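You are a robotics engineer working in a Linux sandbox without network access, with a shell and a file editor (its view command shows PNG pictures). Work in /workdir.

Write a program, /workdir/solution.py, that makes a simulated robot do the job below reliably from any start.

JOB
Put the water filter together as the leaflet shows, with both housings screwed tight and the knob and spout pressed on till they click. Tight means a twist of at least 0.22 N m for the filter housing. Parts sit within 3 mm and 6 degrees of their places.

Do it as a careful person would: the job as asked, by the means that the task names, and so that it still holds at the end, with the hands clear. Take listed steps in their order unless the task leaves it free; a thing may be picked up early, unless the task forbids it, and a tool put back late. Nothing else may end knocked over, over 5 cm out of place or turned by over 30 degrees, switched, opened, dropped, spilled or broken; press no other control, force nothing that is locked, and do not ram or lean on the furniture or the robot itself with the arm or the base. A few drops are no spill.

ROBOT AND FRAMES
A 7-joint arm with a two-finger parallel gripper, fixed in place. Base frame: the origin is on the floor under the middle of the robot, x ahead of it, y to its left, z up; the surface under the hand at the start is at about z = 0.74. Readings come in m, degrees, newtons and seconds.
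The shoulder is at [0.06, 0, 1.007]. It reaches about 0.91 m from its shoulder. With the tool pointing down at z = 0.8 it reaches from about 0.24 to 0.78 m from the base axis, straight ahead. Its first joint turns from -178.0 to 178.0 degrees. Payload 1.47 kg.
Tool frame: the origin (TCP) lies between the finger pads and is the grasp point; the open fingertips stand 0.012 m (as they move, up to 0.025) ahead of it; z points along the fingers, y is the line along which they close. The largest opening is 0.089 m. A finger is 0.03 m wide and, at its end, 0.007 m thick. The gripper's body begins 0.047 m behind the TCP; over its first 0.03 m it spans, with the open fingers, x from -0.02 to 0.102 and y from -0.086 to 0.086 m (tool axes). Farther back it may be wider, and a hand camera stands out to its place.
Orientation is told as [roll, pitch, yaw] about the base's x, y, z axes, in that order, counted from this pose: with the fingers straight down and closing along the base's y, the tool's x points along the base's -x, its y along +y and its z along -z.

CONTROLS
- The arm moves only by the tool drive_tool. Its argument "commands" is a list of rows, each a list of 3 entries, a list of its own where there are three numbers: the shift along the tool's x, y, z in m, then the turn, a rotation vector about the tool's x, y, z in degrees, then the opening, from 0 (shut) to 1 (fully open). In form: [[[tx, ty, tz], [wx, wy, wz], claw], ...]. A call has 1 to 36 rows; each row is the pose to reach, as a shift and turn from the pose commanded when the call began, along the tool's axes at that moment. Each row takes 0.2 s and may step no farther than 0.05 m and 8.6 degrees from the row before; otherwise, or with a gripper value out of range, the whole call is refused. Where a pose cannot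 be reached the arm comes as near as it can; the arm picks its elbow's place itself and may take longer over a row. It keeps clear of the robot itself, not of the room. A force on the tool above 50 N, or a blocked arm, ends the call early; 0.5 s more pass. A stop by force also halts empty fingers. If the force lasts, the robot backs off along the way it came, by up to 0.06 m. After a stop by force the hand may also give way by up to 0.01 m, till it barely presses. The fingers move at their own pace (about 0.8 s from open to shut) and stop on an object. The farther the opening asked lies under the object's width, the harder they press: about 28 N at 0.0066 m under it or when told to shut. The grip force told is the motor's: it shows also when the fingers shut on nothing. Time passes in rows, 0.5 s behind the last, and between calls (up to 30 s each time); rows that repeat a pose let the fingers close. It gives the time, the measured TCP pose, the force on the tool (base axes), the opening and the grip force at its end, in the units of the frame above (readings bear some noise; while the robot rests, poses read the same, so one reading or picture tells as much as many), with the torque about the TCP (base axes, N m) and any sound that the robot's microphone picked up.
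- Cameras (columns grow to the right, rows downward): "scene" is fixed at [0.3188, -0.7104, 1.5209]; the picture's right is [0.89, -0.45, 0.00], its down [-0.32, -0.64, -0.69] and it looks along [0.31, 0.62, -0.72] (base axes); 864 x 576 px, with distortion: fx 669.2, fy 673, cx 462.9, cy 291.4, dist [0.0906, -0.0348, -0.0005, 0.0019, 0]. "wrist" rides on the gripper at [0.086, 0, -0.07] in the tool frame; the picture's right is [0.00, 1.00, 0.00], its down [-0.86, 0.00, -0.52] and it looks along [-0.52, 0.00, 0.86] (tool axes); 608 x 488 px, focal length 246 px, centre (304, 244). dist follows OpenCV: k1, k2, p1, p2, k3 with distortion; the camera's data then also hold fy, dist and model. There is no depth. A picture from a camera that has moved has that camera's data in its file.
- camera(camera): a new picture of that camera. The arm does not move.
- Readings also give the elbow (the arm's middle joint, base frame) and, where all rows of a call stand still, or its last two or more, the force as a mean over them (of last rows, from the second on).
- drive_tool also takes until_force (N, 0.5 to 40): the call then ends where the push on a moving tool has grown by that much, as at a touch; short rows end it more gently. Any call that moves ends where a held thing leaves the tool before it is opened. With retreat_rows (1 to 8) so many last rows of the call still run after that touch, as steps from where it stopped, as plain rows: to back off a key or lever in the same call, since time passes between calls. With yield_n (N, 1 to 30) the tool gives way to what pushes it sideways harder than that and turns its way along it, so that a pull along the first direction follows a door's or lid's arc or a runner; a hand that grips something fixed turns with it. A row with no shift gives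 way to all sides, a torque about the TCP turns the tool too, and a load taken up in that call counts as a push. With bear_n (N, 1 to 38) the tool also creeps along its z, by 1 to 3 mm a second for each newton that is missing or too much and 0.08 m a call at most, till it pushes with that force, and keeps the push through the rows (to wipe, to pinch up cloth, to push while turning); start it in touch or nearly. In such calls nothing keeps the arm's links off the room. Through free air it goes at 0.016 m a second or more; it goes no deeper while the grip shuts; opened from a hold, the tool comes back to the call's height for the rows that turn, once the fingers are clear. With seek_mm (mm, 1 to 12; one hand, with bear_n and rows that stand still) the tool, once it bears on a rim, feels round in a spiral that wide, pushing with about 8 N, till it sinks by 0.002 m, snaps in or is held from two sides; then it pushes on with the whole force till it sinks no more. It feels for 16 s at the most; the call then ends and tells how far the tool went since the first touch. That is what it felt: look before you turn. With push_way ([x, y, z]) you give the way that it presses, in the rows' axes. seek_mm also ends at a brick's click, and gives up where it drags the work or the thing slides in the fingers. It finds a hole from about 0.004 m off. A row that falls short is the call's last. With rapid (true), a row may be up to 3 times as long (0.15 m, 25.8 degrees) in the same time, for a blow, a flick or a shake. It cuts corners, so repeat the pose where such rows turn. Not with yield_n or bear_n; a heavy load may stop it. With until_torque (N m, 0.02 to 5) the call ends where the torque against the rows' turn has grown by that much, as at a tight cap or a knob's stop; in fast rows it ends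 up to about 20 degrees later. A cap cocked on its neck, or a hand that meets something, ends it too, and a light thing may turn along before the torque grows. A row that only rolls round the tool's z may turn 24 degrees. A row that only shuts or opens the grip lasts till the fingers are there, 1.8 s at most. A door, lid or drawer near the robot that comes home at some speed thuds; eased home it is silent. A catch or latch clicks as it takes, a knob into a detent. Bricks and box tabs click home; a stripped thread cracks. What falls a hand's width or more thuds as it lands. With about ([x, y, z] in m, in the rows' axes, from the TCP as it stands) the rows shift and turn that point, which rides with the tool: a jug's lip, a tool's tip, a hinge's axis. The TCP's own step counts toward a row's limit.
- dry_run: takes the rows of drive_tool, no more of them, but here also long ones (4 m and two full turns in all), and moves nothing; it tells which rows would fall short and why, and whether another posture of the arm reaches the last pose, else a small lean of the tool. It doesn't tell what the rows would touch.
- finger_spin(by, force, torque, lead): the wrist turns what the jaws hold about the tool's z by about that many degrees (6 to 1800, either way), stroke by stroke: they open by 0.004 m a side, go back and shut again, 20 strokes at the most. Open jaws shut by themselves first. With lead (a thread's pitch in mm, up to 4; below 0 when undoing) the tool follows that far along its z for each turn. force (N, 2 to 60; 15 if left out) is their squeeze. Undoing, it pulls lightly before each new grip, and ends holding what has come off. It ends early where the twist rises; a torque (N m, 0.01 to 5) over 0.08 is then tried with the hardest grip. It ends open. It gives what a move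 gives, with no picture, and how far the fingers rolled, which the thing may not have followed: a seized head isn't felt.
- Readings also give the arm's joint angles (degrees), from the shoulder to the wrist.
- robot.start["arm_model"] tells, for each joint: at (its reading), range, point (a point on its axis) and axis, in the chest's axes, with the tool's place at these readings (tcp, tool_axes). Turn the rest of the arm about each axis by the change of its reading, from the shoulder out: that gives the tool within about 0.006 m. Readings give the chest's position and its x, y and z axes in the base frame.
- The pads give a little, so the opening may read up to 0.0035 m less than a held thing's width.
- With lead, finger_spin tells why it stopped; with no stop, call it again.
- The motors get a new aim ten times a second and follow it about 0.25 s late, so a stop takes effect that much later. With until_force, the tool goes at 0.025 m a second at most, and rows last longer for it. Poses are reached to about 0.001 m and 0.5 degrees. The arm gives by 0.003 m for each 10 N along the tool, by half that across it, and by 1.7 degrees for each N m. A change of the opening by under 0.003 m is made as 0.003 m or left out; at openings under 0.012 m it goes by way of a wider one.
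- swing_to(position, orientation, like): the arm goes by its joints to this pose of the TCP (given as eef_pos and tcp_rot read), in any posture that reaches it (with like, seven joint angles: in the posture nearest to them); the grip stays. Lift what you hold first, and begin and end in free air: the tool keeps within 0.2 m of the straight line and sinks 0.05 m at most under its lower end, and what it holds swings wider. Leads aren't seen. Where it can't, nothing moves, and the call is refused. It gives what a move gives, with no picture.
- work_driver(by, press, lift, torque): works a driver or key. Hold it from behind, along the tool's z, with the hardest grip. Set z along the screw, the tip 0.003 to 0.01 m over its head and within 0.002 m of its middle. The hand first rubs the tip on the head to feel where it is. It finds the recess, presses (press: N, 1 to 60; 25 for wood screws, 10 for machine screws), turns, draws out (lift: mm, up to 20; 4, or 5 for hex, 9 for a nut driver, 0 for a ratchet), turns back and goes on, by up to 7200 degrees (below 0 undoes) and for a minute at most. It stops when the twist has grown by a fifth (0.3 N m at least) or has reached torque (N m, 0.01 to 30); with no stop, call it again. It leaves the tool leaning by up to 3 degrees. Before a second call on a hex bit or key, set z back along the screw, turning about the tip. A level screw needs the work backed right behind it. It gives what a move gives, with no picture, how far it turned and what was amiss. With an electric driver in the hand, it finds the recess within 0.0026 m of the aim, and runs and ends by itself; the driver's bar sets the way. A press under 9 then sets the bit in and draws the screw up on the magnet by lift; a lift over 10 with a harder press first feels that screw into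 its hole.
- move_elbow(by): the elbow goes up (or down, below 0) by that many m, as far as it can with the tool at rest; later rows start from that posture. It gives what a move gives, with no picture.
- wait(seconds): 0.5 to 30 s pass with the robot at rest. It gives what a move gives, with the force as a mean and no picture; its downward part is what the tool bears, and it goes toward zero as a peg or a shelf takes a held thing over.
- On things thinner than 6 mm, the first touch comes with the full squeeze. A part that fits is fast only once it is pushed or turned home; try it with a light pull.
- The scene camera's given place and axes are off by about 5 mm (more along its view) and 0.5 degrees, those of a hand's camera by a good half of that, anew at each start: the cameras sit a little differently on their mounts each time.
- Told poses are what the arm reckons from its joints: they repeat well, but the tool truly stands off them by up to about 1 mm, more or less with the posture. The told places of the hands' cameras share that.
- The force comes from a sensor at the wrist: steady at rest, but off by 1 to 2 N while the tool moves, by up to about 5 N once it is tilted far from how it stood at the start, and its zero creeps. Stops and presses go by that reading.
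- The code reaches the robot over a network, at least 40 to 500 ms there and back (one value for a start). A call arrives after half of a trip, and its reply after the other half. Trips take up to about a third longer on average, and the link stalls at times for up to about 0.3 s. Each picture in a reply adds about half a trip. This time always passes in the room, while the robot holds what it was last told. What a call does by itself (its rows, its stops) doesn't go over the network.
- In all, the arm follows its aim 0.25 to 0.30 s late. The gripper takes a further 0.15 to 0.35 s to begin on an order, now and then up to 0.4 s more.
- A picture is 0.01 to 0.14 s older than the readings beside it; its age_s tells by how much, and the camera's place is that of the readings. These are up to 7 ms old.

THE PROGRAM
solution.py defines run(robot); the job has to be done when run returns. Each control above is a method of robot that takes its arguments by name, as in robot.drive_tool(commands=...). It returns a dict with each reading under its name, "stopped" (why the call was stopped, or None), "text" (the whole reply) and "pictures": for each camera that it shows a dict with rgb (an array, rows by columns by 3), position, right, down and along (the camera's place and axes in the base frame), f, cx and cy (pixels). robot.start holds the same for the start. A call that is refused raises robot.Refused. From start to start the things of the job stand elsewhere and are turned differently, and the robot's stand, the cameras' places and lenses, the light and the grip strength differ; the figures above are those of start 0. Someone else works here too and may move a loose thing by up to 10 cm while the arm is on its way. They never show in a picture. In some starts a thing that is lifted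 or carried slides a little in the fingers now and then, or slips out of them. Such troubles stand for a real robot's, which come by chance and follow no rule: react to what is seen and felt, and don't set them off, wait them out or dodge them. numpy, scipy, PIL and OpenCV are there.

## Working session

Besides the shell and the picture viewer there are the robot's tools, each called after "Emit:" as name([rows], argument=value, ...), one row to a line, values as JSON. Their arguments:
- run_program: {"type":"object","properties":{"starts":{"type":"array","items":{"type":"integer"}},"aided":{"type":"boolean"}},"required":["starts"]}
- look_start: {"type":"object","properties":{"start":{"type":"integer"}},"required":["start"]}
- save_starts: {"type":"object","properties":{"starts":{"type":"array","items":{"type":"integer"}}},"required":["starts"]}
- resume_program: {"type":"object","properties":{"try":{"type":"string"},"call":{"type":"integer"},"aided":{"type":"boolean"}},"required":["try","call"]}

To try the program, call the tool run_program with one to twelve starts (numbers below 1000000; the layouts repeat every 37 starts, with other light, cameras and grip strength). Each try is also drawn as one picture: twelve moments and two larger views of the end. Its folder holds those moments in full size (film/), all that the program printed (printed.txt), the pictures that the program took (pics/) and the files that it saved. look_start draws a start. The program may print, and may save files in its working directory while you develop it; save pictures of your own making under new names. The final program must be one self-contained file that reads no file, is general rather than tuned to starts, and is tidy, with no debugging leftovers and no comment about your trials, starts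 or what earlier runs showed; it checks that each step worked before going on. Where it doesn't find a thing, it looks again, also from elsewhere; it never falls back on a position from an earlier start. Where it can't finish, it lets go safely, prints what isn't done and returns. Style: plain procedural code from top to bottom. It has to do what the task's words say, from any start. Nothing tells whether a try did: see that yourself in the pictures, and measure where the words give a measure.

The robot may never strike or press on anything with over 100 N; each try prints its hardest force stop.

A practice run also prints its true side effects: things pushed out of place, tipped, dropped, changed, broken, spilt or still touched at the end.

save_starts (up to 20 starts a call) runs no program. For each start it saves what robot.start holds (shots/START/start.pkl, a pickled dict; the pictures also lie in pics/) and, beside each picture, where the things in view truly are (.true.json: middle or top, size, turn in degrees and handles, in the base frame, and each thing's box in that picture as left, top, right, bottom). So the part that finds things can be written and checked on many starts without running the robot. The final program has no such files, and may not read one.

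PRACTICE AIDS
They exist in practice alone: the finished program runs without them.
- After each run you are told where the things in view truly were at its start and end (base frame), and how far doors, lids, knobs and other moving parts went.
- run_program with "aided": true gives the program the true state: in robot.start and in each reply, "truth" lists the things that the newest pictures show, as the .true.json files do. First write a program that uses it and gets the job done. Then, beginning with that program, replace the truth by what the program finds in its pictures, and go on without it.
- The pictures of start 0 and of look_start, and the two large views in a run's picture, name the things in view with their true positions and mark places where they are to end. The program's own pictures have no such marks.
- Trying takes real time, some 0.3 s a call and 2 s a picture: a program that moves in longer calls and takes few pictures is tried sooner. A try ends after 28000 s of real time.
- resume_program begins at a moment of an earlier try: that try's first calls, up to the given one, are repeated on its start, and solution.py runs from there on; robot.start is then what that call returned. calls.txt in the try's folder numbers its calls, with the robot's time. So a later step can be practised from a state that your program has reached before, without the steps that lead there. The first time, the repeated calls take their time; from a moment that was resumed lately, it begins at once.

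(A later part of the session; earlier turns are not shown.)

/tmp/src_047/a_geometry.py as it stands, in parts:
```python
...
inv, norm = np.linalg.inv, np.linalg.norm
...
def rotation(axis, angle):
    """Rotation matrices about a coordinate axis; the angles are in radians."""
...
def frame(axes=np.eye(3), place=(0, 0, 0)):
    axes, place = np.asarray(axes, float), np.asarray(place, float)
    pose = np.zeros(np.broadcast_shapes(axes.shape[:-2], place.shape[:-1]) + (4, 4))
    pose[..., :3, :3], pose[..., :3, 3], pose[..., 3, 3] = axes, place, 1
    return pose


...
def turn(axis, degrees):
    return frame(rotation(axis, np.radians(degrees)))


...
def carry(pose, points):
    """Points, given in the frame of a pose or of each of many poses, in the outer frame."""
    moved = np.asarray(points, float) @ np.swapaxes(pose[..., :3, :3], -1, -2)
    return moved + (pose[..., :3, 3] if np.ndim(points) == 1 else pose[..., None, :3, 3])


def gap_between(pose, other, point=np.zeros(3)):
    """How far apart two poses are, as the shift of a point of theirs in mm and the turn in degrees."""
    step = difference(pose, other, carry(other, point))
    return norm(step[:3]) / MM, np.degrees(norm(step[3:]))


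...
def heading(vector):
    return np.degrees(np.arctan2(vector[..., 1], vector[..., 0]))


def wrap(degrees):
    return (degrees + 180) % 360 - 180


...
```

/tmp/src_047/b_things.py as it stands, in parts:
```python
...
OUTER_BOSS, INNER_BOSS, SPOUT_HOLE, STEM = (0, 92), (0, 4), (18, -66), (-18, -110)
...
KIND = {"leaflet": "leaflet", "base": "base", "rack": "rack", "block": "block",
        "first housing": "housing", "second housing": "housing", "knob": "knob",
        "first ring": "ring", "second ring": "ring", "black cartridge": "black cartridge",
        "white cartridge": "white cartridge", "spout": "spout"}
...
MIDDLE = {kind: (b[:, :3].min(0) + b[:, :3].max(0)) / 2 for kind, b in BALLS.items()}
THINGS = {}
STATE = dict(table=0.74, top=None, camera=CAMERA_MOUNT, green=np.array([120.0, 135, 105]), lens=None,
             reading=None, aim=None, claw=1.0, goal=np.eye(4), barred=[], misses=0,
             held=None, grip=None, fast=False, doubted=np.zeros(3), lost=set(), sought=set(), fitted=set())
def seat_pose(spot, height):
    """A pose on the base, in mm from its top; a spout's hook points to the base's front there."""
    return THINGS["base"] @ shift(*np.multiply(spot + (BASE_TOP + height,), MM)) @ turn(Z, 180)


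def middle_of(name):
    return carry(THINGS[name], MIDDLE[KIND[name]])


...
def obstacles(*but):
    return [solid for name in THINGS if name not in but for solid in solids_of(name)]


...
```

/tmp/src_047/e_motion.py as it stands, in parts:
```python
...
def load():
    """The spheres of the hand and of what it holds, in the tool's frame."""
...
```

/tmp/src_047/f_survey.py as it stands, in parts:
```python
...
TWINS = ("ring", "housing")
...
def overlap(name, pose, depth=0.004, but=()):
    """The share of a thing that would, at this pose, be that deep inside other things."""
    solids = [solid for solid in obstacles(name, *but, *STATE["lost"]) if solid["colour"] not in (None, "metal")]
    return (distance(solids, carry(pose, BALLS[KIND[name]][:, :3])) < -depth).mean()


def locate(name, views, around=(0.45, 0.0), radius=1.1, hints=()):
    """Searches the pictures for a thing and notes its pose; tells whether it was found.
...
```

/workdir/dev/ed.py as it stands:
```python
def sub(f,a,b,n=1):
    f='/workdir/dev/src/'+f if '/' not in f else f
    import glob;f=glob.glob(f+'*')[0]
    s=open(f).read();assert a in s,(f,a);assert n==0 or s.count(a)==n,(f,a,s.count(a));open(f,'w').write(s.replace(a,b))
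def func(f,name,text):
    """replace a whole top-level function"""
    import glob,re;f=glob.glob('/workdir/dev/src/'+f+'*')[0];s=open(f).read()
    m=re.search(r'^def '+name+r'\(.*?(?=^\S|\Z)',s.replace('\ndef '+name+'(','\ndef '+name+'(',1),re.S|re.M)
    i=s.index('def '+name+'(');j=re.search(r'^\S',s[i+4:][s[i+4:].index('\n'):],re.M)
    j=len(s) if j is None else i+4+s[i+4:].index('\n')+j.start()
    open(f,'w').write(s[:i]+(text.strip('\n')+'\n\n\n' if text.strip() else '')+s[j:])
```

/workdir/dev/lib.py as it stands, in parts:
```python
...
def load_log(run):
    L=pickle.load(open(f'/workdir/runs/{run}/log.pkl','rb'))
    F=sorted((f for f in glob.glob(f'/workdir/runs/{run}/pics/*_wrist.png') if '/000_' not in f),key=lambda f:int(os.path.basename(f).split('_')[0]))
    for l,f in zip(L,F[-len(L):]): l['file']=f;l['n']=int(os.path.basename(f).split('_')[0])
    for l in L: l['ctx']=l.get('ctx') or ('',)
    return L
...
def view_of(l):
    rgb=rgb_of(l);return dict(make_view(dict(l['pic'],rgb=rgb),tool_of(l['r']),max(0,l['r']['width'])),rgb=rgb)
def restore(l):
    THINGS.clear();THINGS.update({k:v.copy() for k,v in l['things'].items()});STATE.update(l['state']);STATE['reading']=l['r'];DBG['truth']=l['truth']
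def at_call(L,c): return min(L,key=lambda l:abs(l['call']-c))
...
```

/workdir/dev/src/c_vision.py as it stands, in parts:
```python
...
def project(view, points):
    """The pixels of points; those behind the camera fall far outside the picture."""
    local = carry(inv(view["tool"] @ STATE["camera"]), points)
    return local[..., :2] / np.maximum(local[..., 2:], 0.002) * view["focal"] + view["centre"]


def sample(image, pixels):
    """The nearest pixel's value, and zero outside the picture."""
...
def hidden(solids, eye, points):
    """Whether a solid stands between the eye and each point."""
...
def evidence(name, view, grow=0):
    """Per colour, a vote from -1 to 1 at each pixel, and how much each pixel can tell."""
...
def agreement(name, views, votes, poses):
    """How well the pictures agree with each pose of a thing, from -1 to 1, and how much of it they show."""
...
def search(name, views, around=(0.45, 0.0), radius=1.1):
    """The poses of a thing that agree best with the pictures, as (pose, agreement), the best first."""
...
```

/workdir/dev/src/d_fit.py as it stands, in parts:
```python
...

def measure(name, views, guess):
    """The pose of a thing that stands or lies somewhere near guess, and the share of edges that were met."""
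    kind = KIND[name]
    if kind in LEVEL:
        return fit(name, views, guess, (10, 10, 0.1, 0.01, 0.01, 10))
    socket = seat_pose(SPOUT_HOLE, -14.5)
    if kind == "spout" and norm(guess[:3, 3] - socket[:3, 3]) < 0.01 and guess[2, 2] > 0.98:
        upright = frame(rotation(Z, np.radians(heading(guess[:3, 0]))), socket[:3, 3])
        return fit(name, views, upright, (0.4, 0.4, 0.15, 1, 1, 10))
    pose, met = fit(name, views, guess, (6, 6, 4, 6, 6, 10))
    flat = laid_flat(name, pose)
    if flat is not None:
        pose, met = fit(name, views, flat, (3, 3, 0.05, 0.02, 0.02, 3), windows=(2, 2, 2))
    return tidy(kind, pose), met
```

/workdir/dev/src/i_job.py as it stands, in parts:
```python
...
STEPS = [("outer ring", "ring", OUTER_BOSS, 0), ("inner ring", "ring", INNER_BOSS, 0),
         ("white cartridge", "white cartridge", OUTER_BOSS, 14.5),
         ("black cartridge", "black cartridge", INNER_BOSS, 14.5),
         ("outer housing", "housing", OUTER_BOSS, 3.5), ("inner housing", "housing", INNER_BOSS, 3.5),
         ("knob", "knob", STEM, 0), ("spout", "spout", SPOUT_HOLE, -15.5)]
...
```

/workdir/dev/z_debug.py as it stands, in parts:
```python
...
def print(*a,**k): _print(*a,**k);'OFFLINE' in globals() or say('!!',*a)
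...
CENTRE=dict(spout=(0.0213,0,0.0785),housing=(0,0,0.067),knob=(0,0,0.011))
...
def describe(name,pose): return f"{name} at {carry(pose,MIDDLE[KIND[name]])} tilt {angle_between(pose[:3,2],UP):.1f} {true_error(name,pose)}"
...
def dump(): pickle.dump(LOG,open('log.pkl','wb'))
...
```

View /tmp/a.png

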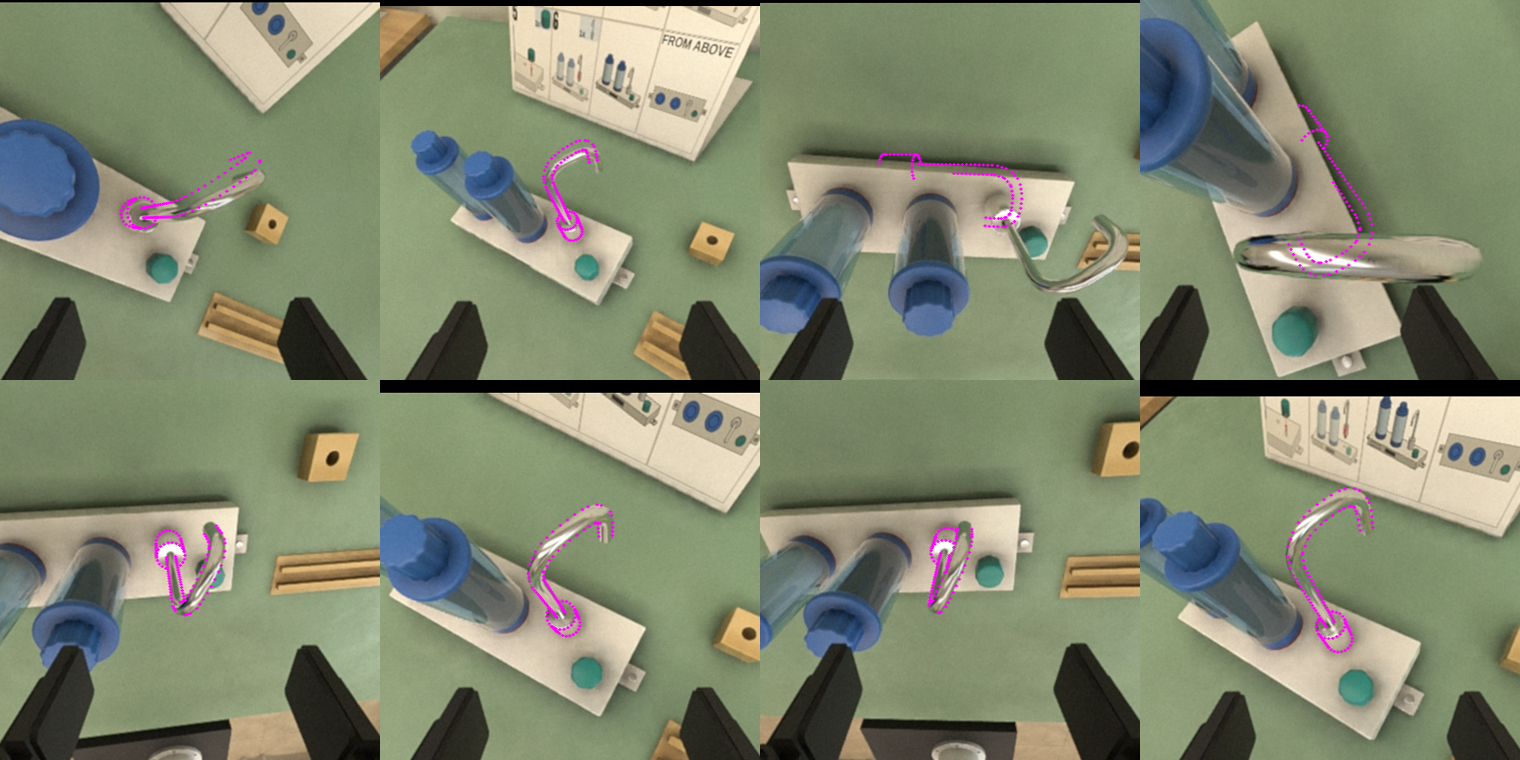

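```bash
cd /workdir; cat > /tmp/t92.py <<'E'
exec(open('/workdir/dev/lib.py').read())
L=load_log('047_start12');S=[l for l in L if 931<l['call']<1022]
_print([(l['call'],l['ctx'][0][:4],'spout' in l['state']['lost'],np.round(carry(l['things']['spout'],MIDDLE['spout']),2).tolist()) for l in S])
om=measure;n='spout'
def measure(n,v,g):
    p,m=om(n,v,g);R.append((round(m,2),round(float(agreement(n,v,[evidence(n,w) for w in v],p)[0]),2),describe(n,p)[9:],round(float(overlap(n,p,0,['base'])),2),round(float(overlap(n,p,0.001)),2)));return p,m
for calls in ((937,941),(945,949,953),(956,960),(969,974)):
    G=[at_call(S,c) for c in calls];restore(G[-1]);V=[view_of(l) for l in G];R=[];seat=seat_pose(*STEPS[-1][2:])
    ok=locate(n,V,middle_of(n),0.15,[THINGS[n],*(seat@turn(Z,np.arange(0,360,15)))])
    _print([l['call'] for l in G],ok,describe(n,THINGS[n]))
    for r in sorted(R,key=lambda r:-r[0]-0.5*r[1])[:4]: _print('    ',*r)
E
python3 /tmp/t92.py; grep -c heard runs/047_start12/trace.txt; grep heard runs/047_start12/trace.txt | cut -c1-120 | tail -3
```

```text
[(938, 'insp', False, [0.63, -0.03, 0.83]), (941, 'insp', False, [0.63, -0.03, 0.83]), (945, 'insp', True, [0.63, -0.03, 0.83]), (949, 'insp', True, [0.63, -0.03, 0.83]), (953, 'insp', True, [0.63, -0.03, 0.83]), (956, 'insp', False, [0.62, 0.04, 0.77]), (960, 'insp', False, [0.62, 0.04, 0.77]), (969, 'insp', False, [0.62, 0.04, 0.77]), (974, 'insp', False, [0.62, 0.04, 0.77]), (987, 'insp', False, [0.62, 0.04, 0.76]), (991, 'insp', False, [0.62, 0.04, 0.76]), (1005, 'insp', False, [0.62, 0.05, 0.76]), (1009, 'insp', False, [0.62, 0.05, 0.76]), (1013, 'insp', False, [0.63, -0.02, 0.83]), (1016, 'insp', False, [0.63, -0.02, 0.83]), (1021, 'insp', False, [0.63, -0.02, 0.83])]
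[938, 941] False spout at [ 0.6323 -0.0252  0.8334] tilt 0.4 err [3.3 5.7 1.6] true tilt 0 yaw 52.0
     0.22 0.49 [0.5748 0.0376 0.779 ] tilt 95.8 err [-54.6  66.2 -52.8] true tilt 0 yaw 52.0 0.0 0.0
     0.28 0.09 [ 0.6263 -0.035   0.8312] tilt 0.7 err [-1.9 -3.  -0.6] true tilt 0 yaw 52.0 0.0 0.08
     0.15 0.35 [0.5661 0.0435 0.7801] tilt 97.4 err [-63.1  71.  -51.4] true tilt 0 yaw 52.0 0.0 0.0
     0.23 0.03 [ 0.6211 -0.039   0.8312] tilt 0.4 err [-6.3 -6.2 -0.6] true tilt 0 yaw 52.0 0.0 0.08
[945, 949, 953] True spout at [0.6163 0.0415 0.7655] tilt 74.5 err [ -4.3  70.7 -66.9] true tilt 0 yaw 52.0
     0.35 0.65 [0.6172 0.1043 0.7663] tilt 69.9 err [ -3.4 133.  -66.2] true tilt 0 yaw 52.0 0.08 0.15
     0.38 0.57 [0.6192 0.0745 0.7719] tilt 72.9 err [ -2.2 103.9 -62.7] true tilt 0 yaw 52.0 0.04 0.12
     0.37 0.59 [0.6157 0.0932 0.7624] tilt 75.5 err [ -4.9 122.5 -70. ] true tilt 0 yaw 52.0 0.04 0.27
     0.37 0.51 [0.6211 0.0352 0.7639] tilt 90.1 err [ -0.3  64.5 -70.8] true tilt 0 yaw 52.0 0.0 0.31
[956, 960] True spout at [ 0.6307 -0.0292  0.8314] tilt 0.3 err [-0.3 -0.3 -0.4] true tilt 0 yaw 60.0
     0.34 0.4 [ 0.6264 -0.0348  0.8313] tilt 0.4 err [-3.9 -4.8 -0.5] true tilt 0 yaw 60.0 0.0 0.08
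     0.31 0.41 [0.6153 0.0424 0.7642] tilt 77.6 err [ -7.3  69.5 -68.7] true tilt 0 yaw 60.0 0.0 0.19
     0.37 0.25 [ 0.6307 -0.0292  0.8314] tilt 0.3 err [-0.3 -0.3 -0.4] true tilt 0 yaw 60.0 0.0 0.08
     0.34 0.21 [ 0.63   -0.003   0.8313] tilt 1.1 err [-0.6 21.4 -0.6] true tilt 0 yaw 60.0 0.0 0.08
[969, 974] True spout at [0.6153 0.0427 0.7593] tilt 81.5 err [ -7.4  67.9 -72.9] true tilt 0 yaw 65.0
     0.38 0.53 [0.6153 0.0427 0.7593] tilt 81.5 err [ -7.4  67.9 -72.9] true tilt 0 yaw 65.0 0.0 0.19
     0.38 0.42 [ 0.6299 -0.0287  0.8312] tilt 1.2 err [-1.1 -1.8  0.5] true tilt 0 yaw 65.0 0.0 0.08
     0.24 0.58 [0.6165 0.007  0.7746] tilt 97.2 err [ -6.1  31.6 -57. ] true tilt 0 yaw 65.0 0.04 0.23
     0.32 0.34 [ 0.6256 -0.035   0.8313] tilt 1.1 err [-4.8 -7.1  0.4] true tilt 0 yaw 65.0 0.0 0.08
3
[500]     drive_tool  {'heard': 'thud'} z=0.955 F=[0.3, -0.1, 0.2] w=0.0619
[630]     drive_tool  {'heard': 'snap'} z=0.8145 F=[0.7, 0.1, 30.2] w=0.0
[963]     swing_to the force on the tool passed its limit at 50 N (the readings are from  {'heard': 'snap'} z=0.9144 F=[
```

```bash
cd /workdir; cat > /tmp/t93.py <<'E'
exec(open('/workdir/dev/lib.py').read())
n='spout';out=[]
runs=[os.path.basename(d) for d in sorted(glob.glob('/workdir/runs/04[12357]*')+glob.glob('/workdir/runs/03[67]*'))]
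for run in runs[int(sys.argv[1])::2]:
    L=load_log(run);groups=[]
    for l in L:
        if groups and groups[-1][-1]['ctx']==l['ctx'] and len(groups[-1])<2 and l['call']-groups[-1][-1]['call']<8: groups[-1].append(l)
        else: groups.append([l])
    k=0
    for G in groups:
        if G[0]['ctx'][:2]!=('inspect',n) or len(G)<2: continue
        T=[t for l in G for t in (l['truth'] or []) if n in t['name']]
        if not T: continue
        k+=1
        if k>8: break
        restore(G[0]);V=[view_of(l) for l in G];seat=seat_pose(*STEPS[-1][2:]);t=T[-1]
        inside=t['tilt']<8 and abs(t['centre'][2]-0.831)<0.004
        votes=[evidence(n,v) for v in V];R=[]
        for g in seat@turn(Z,np.arange(0,360,15)):
            p,m=measure(n,V,g);R.append((m,float(agreement(n,V,votes,p)[0]),wrap(heading(p[:3,0])-t['yaw'])))
        m,s,dy=max(R,key=lambda r:r[0]+0.5*r[1])
        out.append((run,G[0]['call'],inside,m,s,dy))
pickle.dump(out,open(f'/tmp/sock{sys.argv[1]}.pkl','wb'))
E
(python3 /tmp/t93.py 0 &  python3 /tmp/t93.py 1; wait); python3 - <<'E'
import pickle,numpy as np
O=pickle.load(open('/tmp/sock0.pkl','rb'))+pickle.load(open('/tmp/sock1.pkl','rb'))
for ins in (True,False):
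    A=[o for o in O if o[2]==ins];M=np.array([o[3:] for o in A]);print(ins,len(A),'met',np.percentile(M[:,0],[0,2,10,50,90,98,100]).round(2),'score',np.percentile(M[:,1],[0,2,10,50,90,98,100]).round(2))
    for o in sorted(A,key=lambda o:o[3]*(1 if ins else -1))[:9]: print('   ',o[0],o[1],np.round(o[3:],2))
    if ins: print('yaw err',np.percentile(np.abs(M[:,2]),[50,90,98,100]).round(1))
E
```

```text
True 129 met [0.28 0.35 0.39 0.52 0.65 0.69 0.73] score [-0.06  0.    0.09  0.35  0.5   0.58  0.61]
    047_start12 938 [ 2.800e-01  9.000e-02 -9.968e+01]
    047_start12 945 [  0.32   0.4  -87.34]
    047_start12 987 [  0.34   0.59 -95.73]
    037_start66 466 [  0.35   0.4  -89.03]
    036_start34 776 [  0.35   0.38 -89.23]
    045_start14 753 [  0.35   0.2  134.71]
    041_start58 596 [ 0.36  0.48 44.12]
    041_start58 605 [  0.37   0.34 -89.93]
    037_start66 427 [  0.37   0.45 -90.15]
yaw err [ 90.   91.1  97.2 134.7]
False 96 met [0.   0.   0.   0.12 0.23 0.33 0.39] score [-0.27 -0.17 -0.08  0.    0.33  0.4   0.43]
    045_start11 630 [ 3.900e-01  3.000e-02 -4.891e+01]
    047_start15 738 [ 0.39  0.   46.15]
    042_start64 392 [   0.33    0.3  -169.5 ]
    041_start48 393 [  0.31   0.3  166.24]
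    037_start55 487 [   0.3     0.   -124.56]
    045_start0 610 [  0.29   0.26 -34.42]
    041_start54 427 [ 0.26  0.   -3.88]
    041_start75 418 [ 0.25  0.08 11.74]
    042_start60 639 [ 0.25  0.   53.73]
```

```bash
cd /workdir; cat > /tmp/t94.py <<'E'
exec(open('/workdir/dev/lib.py').read())
n='spout';out=[]
O=pickle.load(open('/tmp/sock0.pkl','rb'))+pickle.load(open('/tmp/sock1.pkl','rb'));cache={}
spokes = rotation(Z, np.arange(12) * np.pi / 6) @ [1, 0, 0]
ims=[]
for run,call,inside,*_ in O:
    if run not in cache: cache={run:load_log(run)}
    L=cache[run];i=[l['call'] for l in L].index(call);row=[]
    for l in L[i:i+2]:
        restore(L[i]);v=view_of(l);hole=seat_pose(SPOUT_HOLE,0);eye=(v['tool']@STATE['camera'])[:3,3]
        P=carry(hole,spokes*0.011);vis=~hidden(obstacles('spout','base')+v['hand'],eye,P)&(sample(v['image'][...,1],project(v,P))>0)
        mid=sample(v['image'][...,1],project(v,carry(hole,spokes*0.003)));rim=sample(v['image'][...,1],project(v,P))
        row.append((vis.all(),np.percentile(mid,75)/(np.percentile(rim,25)+1e-6)))
    out.append((run,call,inside,row))
for ins in (True,False):
    A=[(min([r for ok,r in o[3] if ok],default=np.nan),o[0],o[1]) for o in out if o[2]==ins]
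    _print(ins,len(A),'unseen',sum(np.isnan(a[0]) for a in A),np.nanpercentile([a[0] for a in A],[0,2,10,50,90,98,100]).round(2))
    _print([(round(float(a[0]),2),)+a[1:] for a in sorted([a for a in A if a[0]==a[0]],reverse=not ins)[:7]])
E
python3 /tmp/t94.py
```

```text
True 129 unseen 0 [0.71 0.72 0.77 0.85 1.02 1.15 1.29]
[(0.71, '041_start51', 417), (0.71, '045_start0', 1109), (0.72, '047_start21', 771), (0.73, '047_start26', 821), (0.73, '041_start48', 508), (0.73, '042_start50', 600), (0.75, '037_start38', 828)]
False 96 unseen 32 [0.22 0.23 0.25 0.33 0.49 1.53 3.68]
[(3.68, '042_start69', 424), (1.68, '037_start55', 487), (1.12, '042_start62', 402), (0.73, '041_start49', 409), (0.57, '045_start11', 592), (0.55, '042_start60', 472), (0.49, '047_start12', 649)]
```

```bash
cd /workdir; cat > /tmp/e7.py <<'E'
exec(open('/workdir/dev/ed.py').read())
func('f_','locate','''def rate_sighting(name, pose, met, score):
    """The merit of a pose that was measured for a thing, or zero where the pictures don't bear it out.

    Of two alike, the one at the noted place is meant; a spout that was put into its socket is likely still there.
    """
    kind, merit, noted = KIND[name], met + 0.5 * score, THINGS.get(name, np.eye(4))
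    if kind != "spout":
        sure = met > 0.35 and met + score > 0.45 or met > 0.2 and score > 0.3
        stays = kind in TWINS and gap_between(pose, noted, MIDDLE[kind])[0] < 40
        return (merit + 0.4 * stays) * (sure and overlap(name, pose) < 0.15)
    merit -= min(2 * overlap(name, pose, 0, ["base"]), 0.2)
    if in_socket(pose) and in_socket(noted):
        return (merit + 0.25 + 0.1 * (gap_between(pose, noted)[1] < 20)) * (met > 0.24)
    sure = met > 0.35 and (met + score > 0.45 or in_socket(pose) or gap_between(pose, noted)[0] < 8)
    return merit * (sure and overlap(name, pose, 0.001) < 0.1)


def locate(name, views, around=(0.45, 0.0), radius=1.1, hints=()):
    """Searches the pictures for a thing and notes its pose; tells whether it was found.

    A thing that is not found counts as lost, but its last pose is still avoided.
    """
    found = [(pose, score) for pose, score in search(name, views, around, radius) if overlap(name, pose) < 0.15]
    if name not in STATE["lost"]:
        found = [(pose, score) for pose, score in found[:3] if score > found[0][1] - 0.25]
    votes = [evidence(name, view) for view in views]
    best, sighted = 0.0, None
    for guess in [*hints, *(pose for pose, score in found if score > 0.15)]:
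        pose, met = measure(name, views, guess)
        merit = rate_sighting(name, pose, met, agreement(name, views, votes, pose)[0])
        if merit > best:
            best, sighted = merit, pose
    if sighted is None:
        STATE["lost"].add(name)
        return False
    THINGS[name] = sighted
    STATE["lost"].discard(name)
    return True
''')
sub('d_','''def measure(name, views, guess):''','''def in_socket(pose):
    """Whether a spout at this pose stands in its socket."""
    return norm(pose[:3, 3] - seat_pose(SPOUT_HOLE, -14.5)[:3, 3]) < 0.01 and pose[2, 2] > 0.98


def measure(name, views, guess):''')
sub('d_','''    socket = seat_pose(SPOUT_HOLE, -14.5)
    if kind == "spout" and norm(guess[:3, 3] - socket[:3, 3]) < 0.01 and guess[2, 2] > 0.98:
        upright = frame(rotation(Z, np.radians(heading(guess[:3, 0]))), socket[:3, 3])
''','''    if kind == "spout" and in_socket(guess):
        upright = frame(rotation(Z, np.radians(heading(guess[:3, 0]))), seat_pose(SPOUT_HOLE, -14.5)[:3, 3])
''')
E
python3 /tmp/e7.py; sed -i "s/STATE.update(l\['state'\]);STATE\['reading'\]/STATE.update(l['state']);STATE['lost']=set(STATE['lost']);STATE['reading']/" dev/lib.py; cat > /tmp/t95.py <<'E'
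exec(open('/workdir/dev/lib.py').read())
n='spout';E=[]
O=pickle.load(open(f'/tmp/sock{sys.argv[1]}.pkl','rb'));cache={}
for run,call,inside,*_ in O:
    if run not in cache: cache={run:load_log(run)}
    L=cache[run];i=[l['call'] for l in L].index(call);G=L[i:i+2];t=[t for l in G for t in l['truth'] if n in t['name']][-1]
    restore(G[0]);V=[view_of(l) for l in G];seat=seat_pose(*STEPS[-1][2:]);was=in_socket(THINGS[n]);lost=n in STATE['lost']
    ok=locate(n,V,middle_of(n),0.15,[THINGS[n],*(seat@turn(Z,np.arange(0,360,15)))])
    e=norm(carry(THINGS[n],CENTRE[n])-t['centre'])*1e3;dy=wrap(heading(THINGS[n][:3,0])-t['yaw']+90) if inside else 0
    E.append((e,abs(dy)))
    if not ok or e>5 or abs(dy)>5: _print(run,call,'inside',inside,'was',was,'lost',lost,'ok',ok,round(e,1),round(dy),t['tilt'],flush=True)
_print(len(E),np.median(E,0))
E
(python3 /tmp/t95.py 0 > /tmp/o0.txt 2>&1 &  python3 /tmp/t95.py 1 > /tmp/o1.txt 2>&1; wait); cat /tmp/o0.txt /tmp/o1.txt | cut -c1-200
```

```text
037_start37 660 inside True was True lost False ok True 3.3 -9 0
041_start58 605 inside True was True lost False ok True 39.1 137 0
047_start12 938 inside True was True lost False ok True 3.6 -10 0
047_start12 987 inside True was False lost False ok False 99.9 -150 0
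109 [1.0711 0.1527]
042_start61 507 inside False was False lost True ok True 11.0 0 72
042_start61 607 inside False was False lost True ok True 102.2 0 72
042_start61 659 inside False was False lost True ok True 8.0 0 72
042_start61 665 inside False was False lost True ok True 8.6 0 72
045_start0 647 inside False was False lost False ok True 12.4 0 107
045_start14 753 inside True was True lost False ok True 5.8 -13 0
116 [1.2192 0.1343]
```

```bash
cd /workdir; ls; ls dev dev/src; wc -l dev/src/*; cat dev/build.sh
```

```text
dev
pics
runs
shots
solution.py
start0
dev:
base0.py
build.sh
drops.py
ed.py
ex1.py
ex2.py
ex3.py
ex4.py
ex5.py
ex6.py
kin.py
lib.py
meas.py
mk.py
mont.py
show.py
src
sum.py
t_close.py
t_coarse.py
t_hold.py
t_slide.py
tr.sh
z_debug.py

dev/src:
a_geometry.py
b_things.py
c_vision.py
d_fit.py
e_motion.py
f_survey.py
g_plan.py
h_handle.py
i_job.py
  170 dev/src/a_geometry.py
  186 dev/src/b_things.py
  248 dev/src/c_vision.py
  136 dev/src/d_fit.py
  333 dev/src/e_motion.py
  153 dev/src/f_survey.py
  205 dev/src/g_plan.py
  189 dev/src/h_handle.py
  235 dev/src/i_job.py
 1855 total
cd /workdir; cat dev/src/[a-y]_*.py dev/z_debug.py $1 > solution.py; python3 -c "import solution" && echo built
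```

```bash
cd /workdir; cat dev/src/e_*.py
```

```text
# ---------------------------------------------------------------- moving

class Setback(Exception):
    """A step did not go as planned and has to be begun anew."""


def note(reply):
    STATE["reading"] = reply
    STATE["fast"] |= any(sound in str(reply.get("heard")) for sound in ("snap", "click"))
    return reply


def tool_now():
    reading = STATE["reading"]
    axes = Rotation.from_euler("xyz", reading["tcp_rot"], degrees=True).as_matrix() @ TOOL_DOWN
    return frame(axes, reading["eef_pos"])


def joints_now():
    return np.radians(STATE["reading"]["joint angles"])


def opening_now():
    return max(STATE["reading"]["width"], 0.0)


def load():
    """The spheres of the hand and of what it holds, in the tool's frame."""
    spheres = hand_balls(opening_now())
    if STATE["held"]:
        name, in_hand = STATE["held"]
        part = BALLS[KIND[name]]
        spheres = np.vstack([spheres, np.c_[carry(in_hand, part[:, :3]), part[:, 3]]])
    return spheres


def awkwardness(tools):
    """A cost for tool poses, infinite where they are out of reach."""
    tilt = angle_between(tools[..., :3, 2], -UP)
    outward = unit((tools[..., :3, 3] - SHOULDER) * [1, 1, 0])
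    spare = spare_reach(tools)
    cost = 0.4 * (tilt / 60) ** 2 + 0.6 * ramp(tilt, 65, 95) + 1.5 * tools[..., 2, 1] ** 2
    cost += 0.5 * ramp(-spare, -0.04, 0) + 1.5 * ramp(spare, 0.33, 0.45)
    cost += 0.8 * ramp(tilt, 50, 80) * ramp(spare, 0.2, 0.32)
    cost += 0.5 * np.maximum(-tools[..., 2, 0], 0) + 0.8 * np.maximum(-(tools[..., :3, 2] * outward).sum(-1), 0)
    cost += 0.05 * (1 - (tools[..., :3, 0] * outward).sum(-1)) ** 2
    return np.where((spare > 0.004) & (spare < 0.47 - 0.16 * ramp(tilt, 55, 80)) & (tilt < 95), cost, np.inf)


def arm_gap(joints, solids):
    """The least gap between the arm's links and the solids or the table; the wrist bulges to one side."""
    elbow, wrist, tool = arm_chain(joints)
    bulge = wrist + 0.05 * (tool[..., :3, :3] @ rotation(Z, -joints[..., 6]))[..., 1]
    points = [elbow + (wrist - elbow) * share for share in np.linspace(0, 1, 6)]
    points = np.stack(points + [bulge, carry(tool, [0, 0, -0.22]), carry(tool, [0, 0, -0.27])], -2)
    radii = [0.1, 0.085, 0.075, 0.07, 0.07, 0.072, 0.06, 0.048, 0.048]
    return (np.minimum(distance(solids, points, 0.15), points[..., 2] - STATE["table"]) - radii).min(-1)


def posture_for(poses, solids):
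    """Joint angles for the first of a chain of tool poses, from which the arm glides freely through the others."""
    if any(np.less(gap_between(poses[0], barred), (25, 16)).all() for barred in STATE["barred"]):
        return None
    options = [postures(pose) for pose in poses]
    if not all(len(q) for q in options):
        return None
    first = current = options[0]
    strain = first[:, 2] ** 2 + 0.3 * first[:, 4] ** 2 + 0.02 * ((first - joints_now()) ** 2).sum(1)
    strain += 3 * ramp(np.abs(first[:, 6]), 2.4, 3.0)
    for following in options:
        apart = norm(current[:, None] - following, axis=-1)
        current = following[apart.argmin(1)]
        room = arm_gap(current, solids)
        strain += np.where((apart.min(1) < 0.8) & (room > 0.012), apart.min(1) ** 2 + ramp(-room, -0.03, 0), np.inf)
    return first[np.argmin(strain)] if strain.min() < 5 else None


def fine_steps(route):
    """Joint angles all along a route, and the leg of the route that each belongs to."""
    legs = [np.linspace(a, b, int(np.abs(b - a).max() / 0.02) + 2) for a, b in zip(route, route[1:])]
    return np.vstack(legs), np.repeat(np.arange(len(legs)), [len(leg) for leg in legs])


def tight_legs(route, spheres, solids, room=(0.012, 0.028), height=0.11):
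    """The legs of a route through joint angles that lack room or height, which may be small only near its ends."""
    path, legs = fine_steps(route)
    tools = arm_chain(path)[2]
    gaps = np.minimum(clearance(spheres, tools, solids, room[1] + MM), arm_gap(path, solids) + 0.01)
    run = np.r_[0, np.cumsum(norm(np.diff(carry(tools, np.eye(3) * 0.1), axis=0), axis=-1).max(1))]
    heights = (carry(tools, spheres[:, :3])[..., 2] - spheres[:, 3]).min(1) - STATE["table"]
    tight = np.zeros(len(path), bool)
    for value, slope, leeway, (least, enough) in ((gaps, 0.12, 0.003, room), (heights, 0.35, 0.02, (height, height))):
        first, last = np.minimum(value[[0, -1]] - leeway, least)
        tight |= value < np.minimum(np.minimum(first + slope * run, last + slope * (run[-1] - run)), enough)
    return np.unique(legs[tight])


def route_is_clear(route, spheres, solids):
    return not len(tight_legs(route, spheres, solids))


def swing(robot, joints, halvings=3):
    """Takes the arm to joint angles, in two halves where it refuses to go at once."""
    tool = arm_chain(joints)[2]
    angles = Rotation.from_matrix(tool[:3, :3] @ TOOL_DOWN).as_euler("xyz", degrees=True)
    try:
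        reply = note(robot.swing_to(position=tool[:3, 3].tolist(), orientation=angles.tolist(),
                                    like=np.degrees(joints).tolist()))
    except robot.Refused as refusal:
        if not halvings:
            raise Setback(str(refusal)) from refusal
        swing(robot, (joints_now() + joints) / 2, halvings - 1)
        return swing(robot, joints, halvings - 1)
    STATE["aim"] = tool_now() if reply["stopped"] else tool
    if reply["stopped"]:
        raise Setback(reply["stopped"])


def easy_posture(joints):
    """A posture high over the table, on the side where the hand is."""
    side = heading(arm_chain(joints)[2][:3, 3] - SHOULDER)
    return np.radians([side, -25, 0, 115, 0, 55, np.degrees(joints[6]) / 2])


def ways_out(joints, spheres, solids):
    """Routes from a posture into free air, the shortest first.

    The arm rears back or lifts the hand, and may go on to the easy posture.
    """
    tool, rear, easy = arm_chain(joints)[2], np.radians([0, -1, 0, 0, 0, 0, 0]), easy_posture(joints)
    routes = [[joints, joints + degrees * rear] for degrees in (6, 14, 26)]
    for lift in (0.08, 0.17):
        options = postures(shift(z=lift) @ tool)
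        if len(options):
            lifted = options[np.argmin(norm(options - joints, axis=1))]
            routes += [[joints, lifted], [joints, lifted, lifted + 25 * rear]]
    routes = [[joints]] + [route for route in routes
                           if route[-1][1] > JOINT_RANGE[1, 0] and route_is_clear(route, spheres, solids)]
    return routes + [route + [easy] for route in routes if route_is_clear(route + [easy], spheres, solids)][:1]


def bend(route, point, wanted):
    """A route with the same ends, changed as little as need be to take a point of the tool through wanted places."""
    route = route.copy()
    for _ in range(6):
        places = carry(arm_chain(route)[2], point)
        slopes = (carry(arm_chain(route[:, None] + 1e-6 * np.eye(7))[2], point) - places[:, None]) / 1e-6
        pull = np.linalg.solve(slopes.transpose(0, 2, 1) @ slopes + 0.01 * np.eye(3), (wanted - places)[..., None])
        route[1:-1] = np.clip(route + (slopes @ pull)[..., 0], *JOINT_RANGE.T)[1:-1]
    return route


def low_route(start, goal, spheres, solids):
    """The route on which the held part would fall least far: low, round other things and away from edges."""
    name, in_hand = STATE["held"]
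    point, foot = carry(in_hand, MIDDLE[KIND[name]]), SHOULDER * [1, 1, 0]
    ends = carry(arm_chain(np.array([start, goal]))[2], point) - foot
    shares = np.r_[0, np.linspace(0, 1, 17), 1]
    azimuth, direct = (np.interp(shares, [0, 1], values) for values in (heading(ends), norm(ends[:, :2], axis=1)))
    best = (np.inf, None)
    for arc in (direct, 0.38, 0.44, 0.5, 0.56, 0.62):
        reach = direct + (arc - direct) * ramp(-np.abs(shares - 0.5), -0.5, -0.25)
        wanted = carry(turn(Z, azimuth) @ shift(reach, 0, ends[:, 2].min()), np.zeros(3)) + foot
        wanted[[0, -1], 2] = ends[:, 2]
        run = np.r_[0, np.cumsum(norm(np.diff(wanted[:, :2], axis=0), axis=1))]
        exposure = 1 + ramp(-on_table(wanted), -0.25, -0.05) + ramp(reach, 0.55, 0.7)
        route = start + shares[:, None] * (goal - start)
        for _ in range(14):
            wanted[:, 2] = (wanted[:, 2] - 1.2 * np.abs(run[:, None] - run)).max(1)
            risk = np.gradient(run) @ (exposure * (wanted[:, 2] - STATE["table"]) ** 2)
            if risk > best[0]:
                break
            route = bend(route, point, wanted)
            tight = tight_legs(route, spheres, solids, (0.035, 0.035), 0.045)
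            if not len(tight):
                best = (risk, list(route))
                break
            wanted[np.union1d(tight, tight + 1), 2] += 0.016
    return best[1]


def find_route(goal):
    """A way through free air to the joint angles goal, or None."""
    spheres, solids, start = load(), obstacles(), joints_now()
    if STATE["held"] and gap_between(*arm_chain(np.array([start, goal]))[2])[0] > 50:
        route = low_route(start, goal, spheres, solids)
        if route:
            return route
    if route_is_clear([start, goal], spheres, solids):
        return [start, goal]
    outs, ins = ways_out(start, spheres, solids), ways_out(goal, spheres, solids)
    for first, last in sorted(np.ndindex(len(outs), len(ins)), key=sum)[1:]:
        route = outs[first] + ins[last][::-1]
        if route_is_clear(route, spheres, solids):
            return route
    return None


def travel(robot, goal):
    """Takes the arm to joint angles through free air; a held part is carried at a slow and even pace."""
    route, STATE["goal"] = find_route(goal), arm_chain(goal)[2]
    if route is None:
        raise Setback("no free way for the arm")
    if STATE["held"]:
        path = fine_steps(route)[0]
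        tools = arm_chain(path)[2]
        effort = np.cumsum([0] + [np.divide(gap_between(a, b), (24, 6)).max() for a, b in zip(tools, tools[1:])])
        rows = path[np.searchsorted(effort, np.linspace(0, effort[-1], int(effort[-1]) + 2)[1:])]
        for part in batches(rows, 14):
            drive(robot, arm_chain(part)[2])
            if np.abs(joints_now() - part[-1]).max() > 0.15:
                swing(robot, part[-1])
    else:
        for a, b in zip(route, route[1:]):
            pieces = np.abs((b - a) * [1, 1.3, 1, 1.3, 1, 1, 0.4]).max() / 1.2
            for joints in np.linspace(a, b, int(pieces) + 2)[1:]:
                swing(robot, joints)


def drive(robot, poses, **options):
    """Moves the tool through poses, one a row."""
    start = STATE["aim"]
    steps = [inv(start) @ pose for pose in poses]
    rows = [[step[:3, 3].tolist(), Rotation.from_matrix(step[:3, :3]).as_rotvec(degrees=True).tolist(), STATE["claw"]]
            for step in steps]
    reply = note(robot.drive_tool(commands=rows, **options))
    STATE["aim"] = poses[-1]
    if reply["stopped"] or any(key.startswith("out of reach") for key in reply):
        way = poses[-1][:3, 3] - start[:3, 3]
        share = (tool_now()[:3, 3] - start[:3, 3]) @ way / (way @ way + 1e-12)
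        STATE["aim"] = frame(poses[-1][:3, :3], start[:3, 3] + share * way)
        if "until_force" not in options or not reply["stopped"] or "changed by" not in reply["stopped"]:
            STATE["aim"] = tool_now()
            raise Setback(reply["stopped"] or "out of reach")
    return reply


def move(robot, goal, stride=0.02, dwell=0, **options):
    """Moves the tool straight to goal and lets it settle there for dwell rows."""
    start = STATE["aim"]
    step = difference(goal, start, start[:3, 3])
    count = int(np.clip(np.ceil(max(norm(step[:3]) / stride, np.degrees(norm(step[3:])) / 6)), 1, 36 - dwell))
    shares = np.r_[np.arange(1, count + 1) / count, [1] * dwell]
    return drive(robot, nudge(shares[:, None] * step, start[:3, 3]) @ start, **options)


def feel(robot, goal, force=4.0, stride=0.002, dwell=0):
    """Moves gently towards goal; tells whether the tool met something on the way."""
    return bool(move(robot, goal, stride, dwell, until_force=force)["stopped"])


def jaws(robot, opening):
    STATE["claw"] = min(opening / FULL_OPENING, 1.0)
    return note(robot.drive_tool(commands=[[[0, 0, 0], [0, 0, 0], STATE["claw"]]]))["width"]


def push(robot, force, point, idle):
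    """One step towards bearing on point with a force, allowing for the way the arm gives.

    force is what the tool is to feel, and idle is the reading from before the touch.
    """
    reading, tool = STATE["reading"], tool_now()
    felt = np.r_[reading.get("mean force", reading["force"]), reading["moment"]] - idle
    step = compliance(joints_now()) @ (felt - np.r_[force, np.cross(point - tool[:3, 3], force)])
    return move(robot, nudge(step, STATE["aim"][:3, 3]) @ STATE["aim"], 0.003, dwell=2)


def rest(robot):
    """Lets the arm come to rest in free air; gives the force and torque that it reads there."""
    reading = note(robot.wait(seconds=0.5))
    STATE["aim"] = tool_now()
    return np.r_[reading["force"], reading["moment"]]


# ---------------------------------------------------------------- looking

def look(robot, scale=1.0):
    rest(robot)
    return make_view(robot.camera(camera="wrist")["pictures"]["wrist"], tool_now(), opening_now(), scale)


def camera_at(target, away, azimuth, tilt, roll):
    """Tool poses from which the camera has target a little above the middle of its picture."""
    camera = (shift(*target) @ turn(Z, azimuth) @ turn(Y, tilt) @ shift(z=away)
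              @ turn(Z, roll - azimuth - 90) @ turn(X, 180 - 12))
    return camera @ inv(STATE["camera"])


def overview(robot, azimuths, outward=0.565):
    """Pictures from high above the table."""
    views = []
    for azimuth in sorted(azimuths, reverse=bool(heading(tool_now()[:3, 3]) > np.mean(azimuths))):
        spot = carry(shift(*SHOULDER[:2], STATE["table"]) @ turn(Z, azimuth), [outward, 0, 0])
        joints = posture_for([camera_at(spot, 0.52, azimuth + 180, 12, azimuth)], obstacles())
        if joints is not None and find_route(joints):
            travel(robot, joints)
            views.append(look(robot))
    if not views:
        raise Setback("no way to look over the table")
    return views


def close_views(robot, name, target, away, count, slant=22, varied=False):
    """Pictures of a thing, aimed at target, from different sides and from places where little is in the way.

    slant is the angle off the vertical that is liked best. With varied, the camera is rolled differently for each.
    """
    solids, facing = obstacles(), heading(target - SHOULDER)
    rolls = np.arange(-150, 151, 30) if varied else np.arange(-60, 61, 30)
    azimuth, tilt, roll, far = (grid.ravel() for grid in np.meshgrid(
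        np.arange(0, 360, 30) + facing + RANDOM.uniform(-15, 15), [8, 22, 36, 50], rolls, [1, 1.3, 1.7]))
    tools = np.array([camera_at(target, away * f, a, t, facing + r) for a, t, r, f in zip(azimuth, tilt, roll, far)])
    usable = (spare_reach(tools) > 0.01) & (clearance(load(), tools, solids) > 0.025)
    tools, tilt, roll, far = tools[usable], tilt[usable], roll[usable], far[usable]
    eyes = (tools @ STATE["camera"])[:, :3, 3]
    cost = 1.2 * (far - 1) + ((tilt - slant) / 45) ** 2 + (0 if varied else 0.2 * (roll / 60) ** 2)
    cost += 0.5 * awkwardness(tools)
    cost -= (1 if varied else 3) * share_shown(name, tools, opening_now())
    views = []
    for _ in range(60):
        if len(views) == count or not np.isfinite(cost).any():
            break
        best = np.argmin(cost + 0.5 * norm(tools[:, :3, 3] - tool_now()[:3, 3], axis=1))
        joints = posture_for([tools[best]], solids)
        cost[best] = np.inf
        if joints is not None and find_route(joints):
            travel(robot, joints)
            views.append(look(robot))
            cost += (1.0 if varied else 2.5) * ramp(-angle_between(eyes - target, eyes[best] - target), -50, 0) ** 1.5
            cost += varied * 1.2 * ramp(-np.abs(wrap(roll - roll[best])), -100, 0)
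    return views
```

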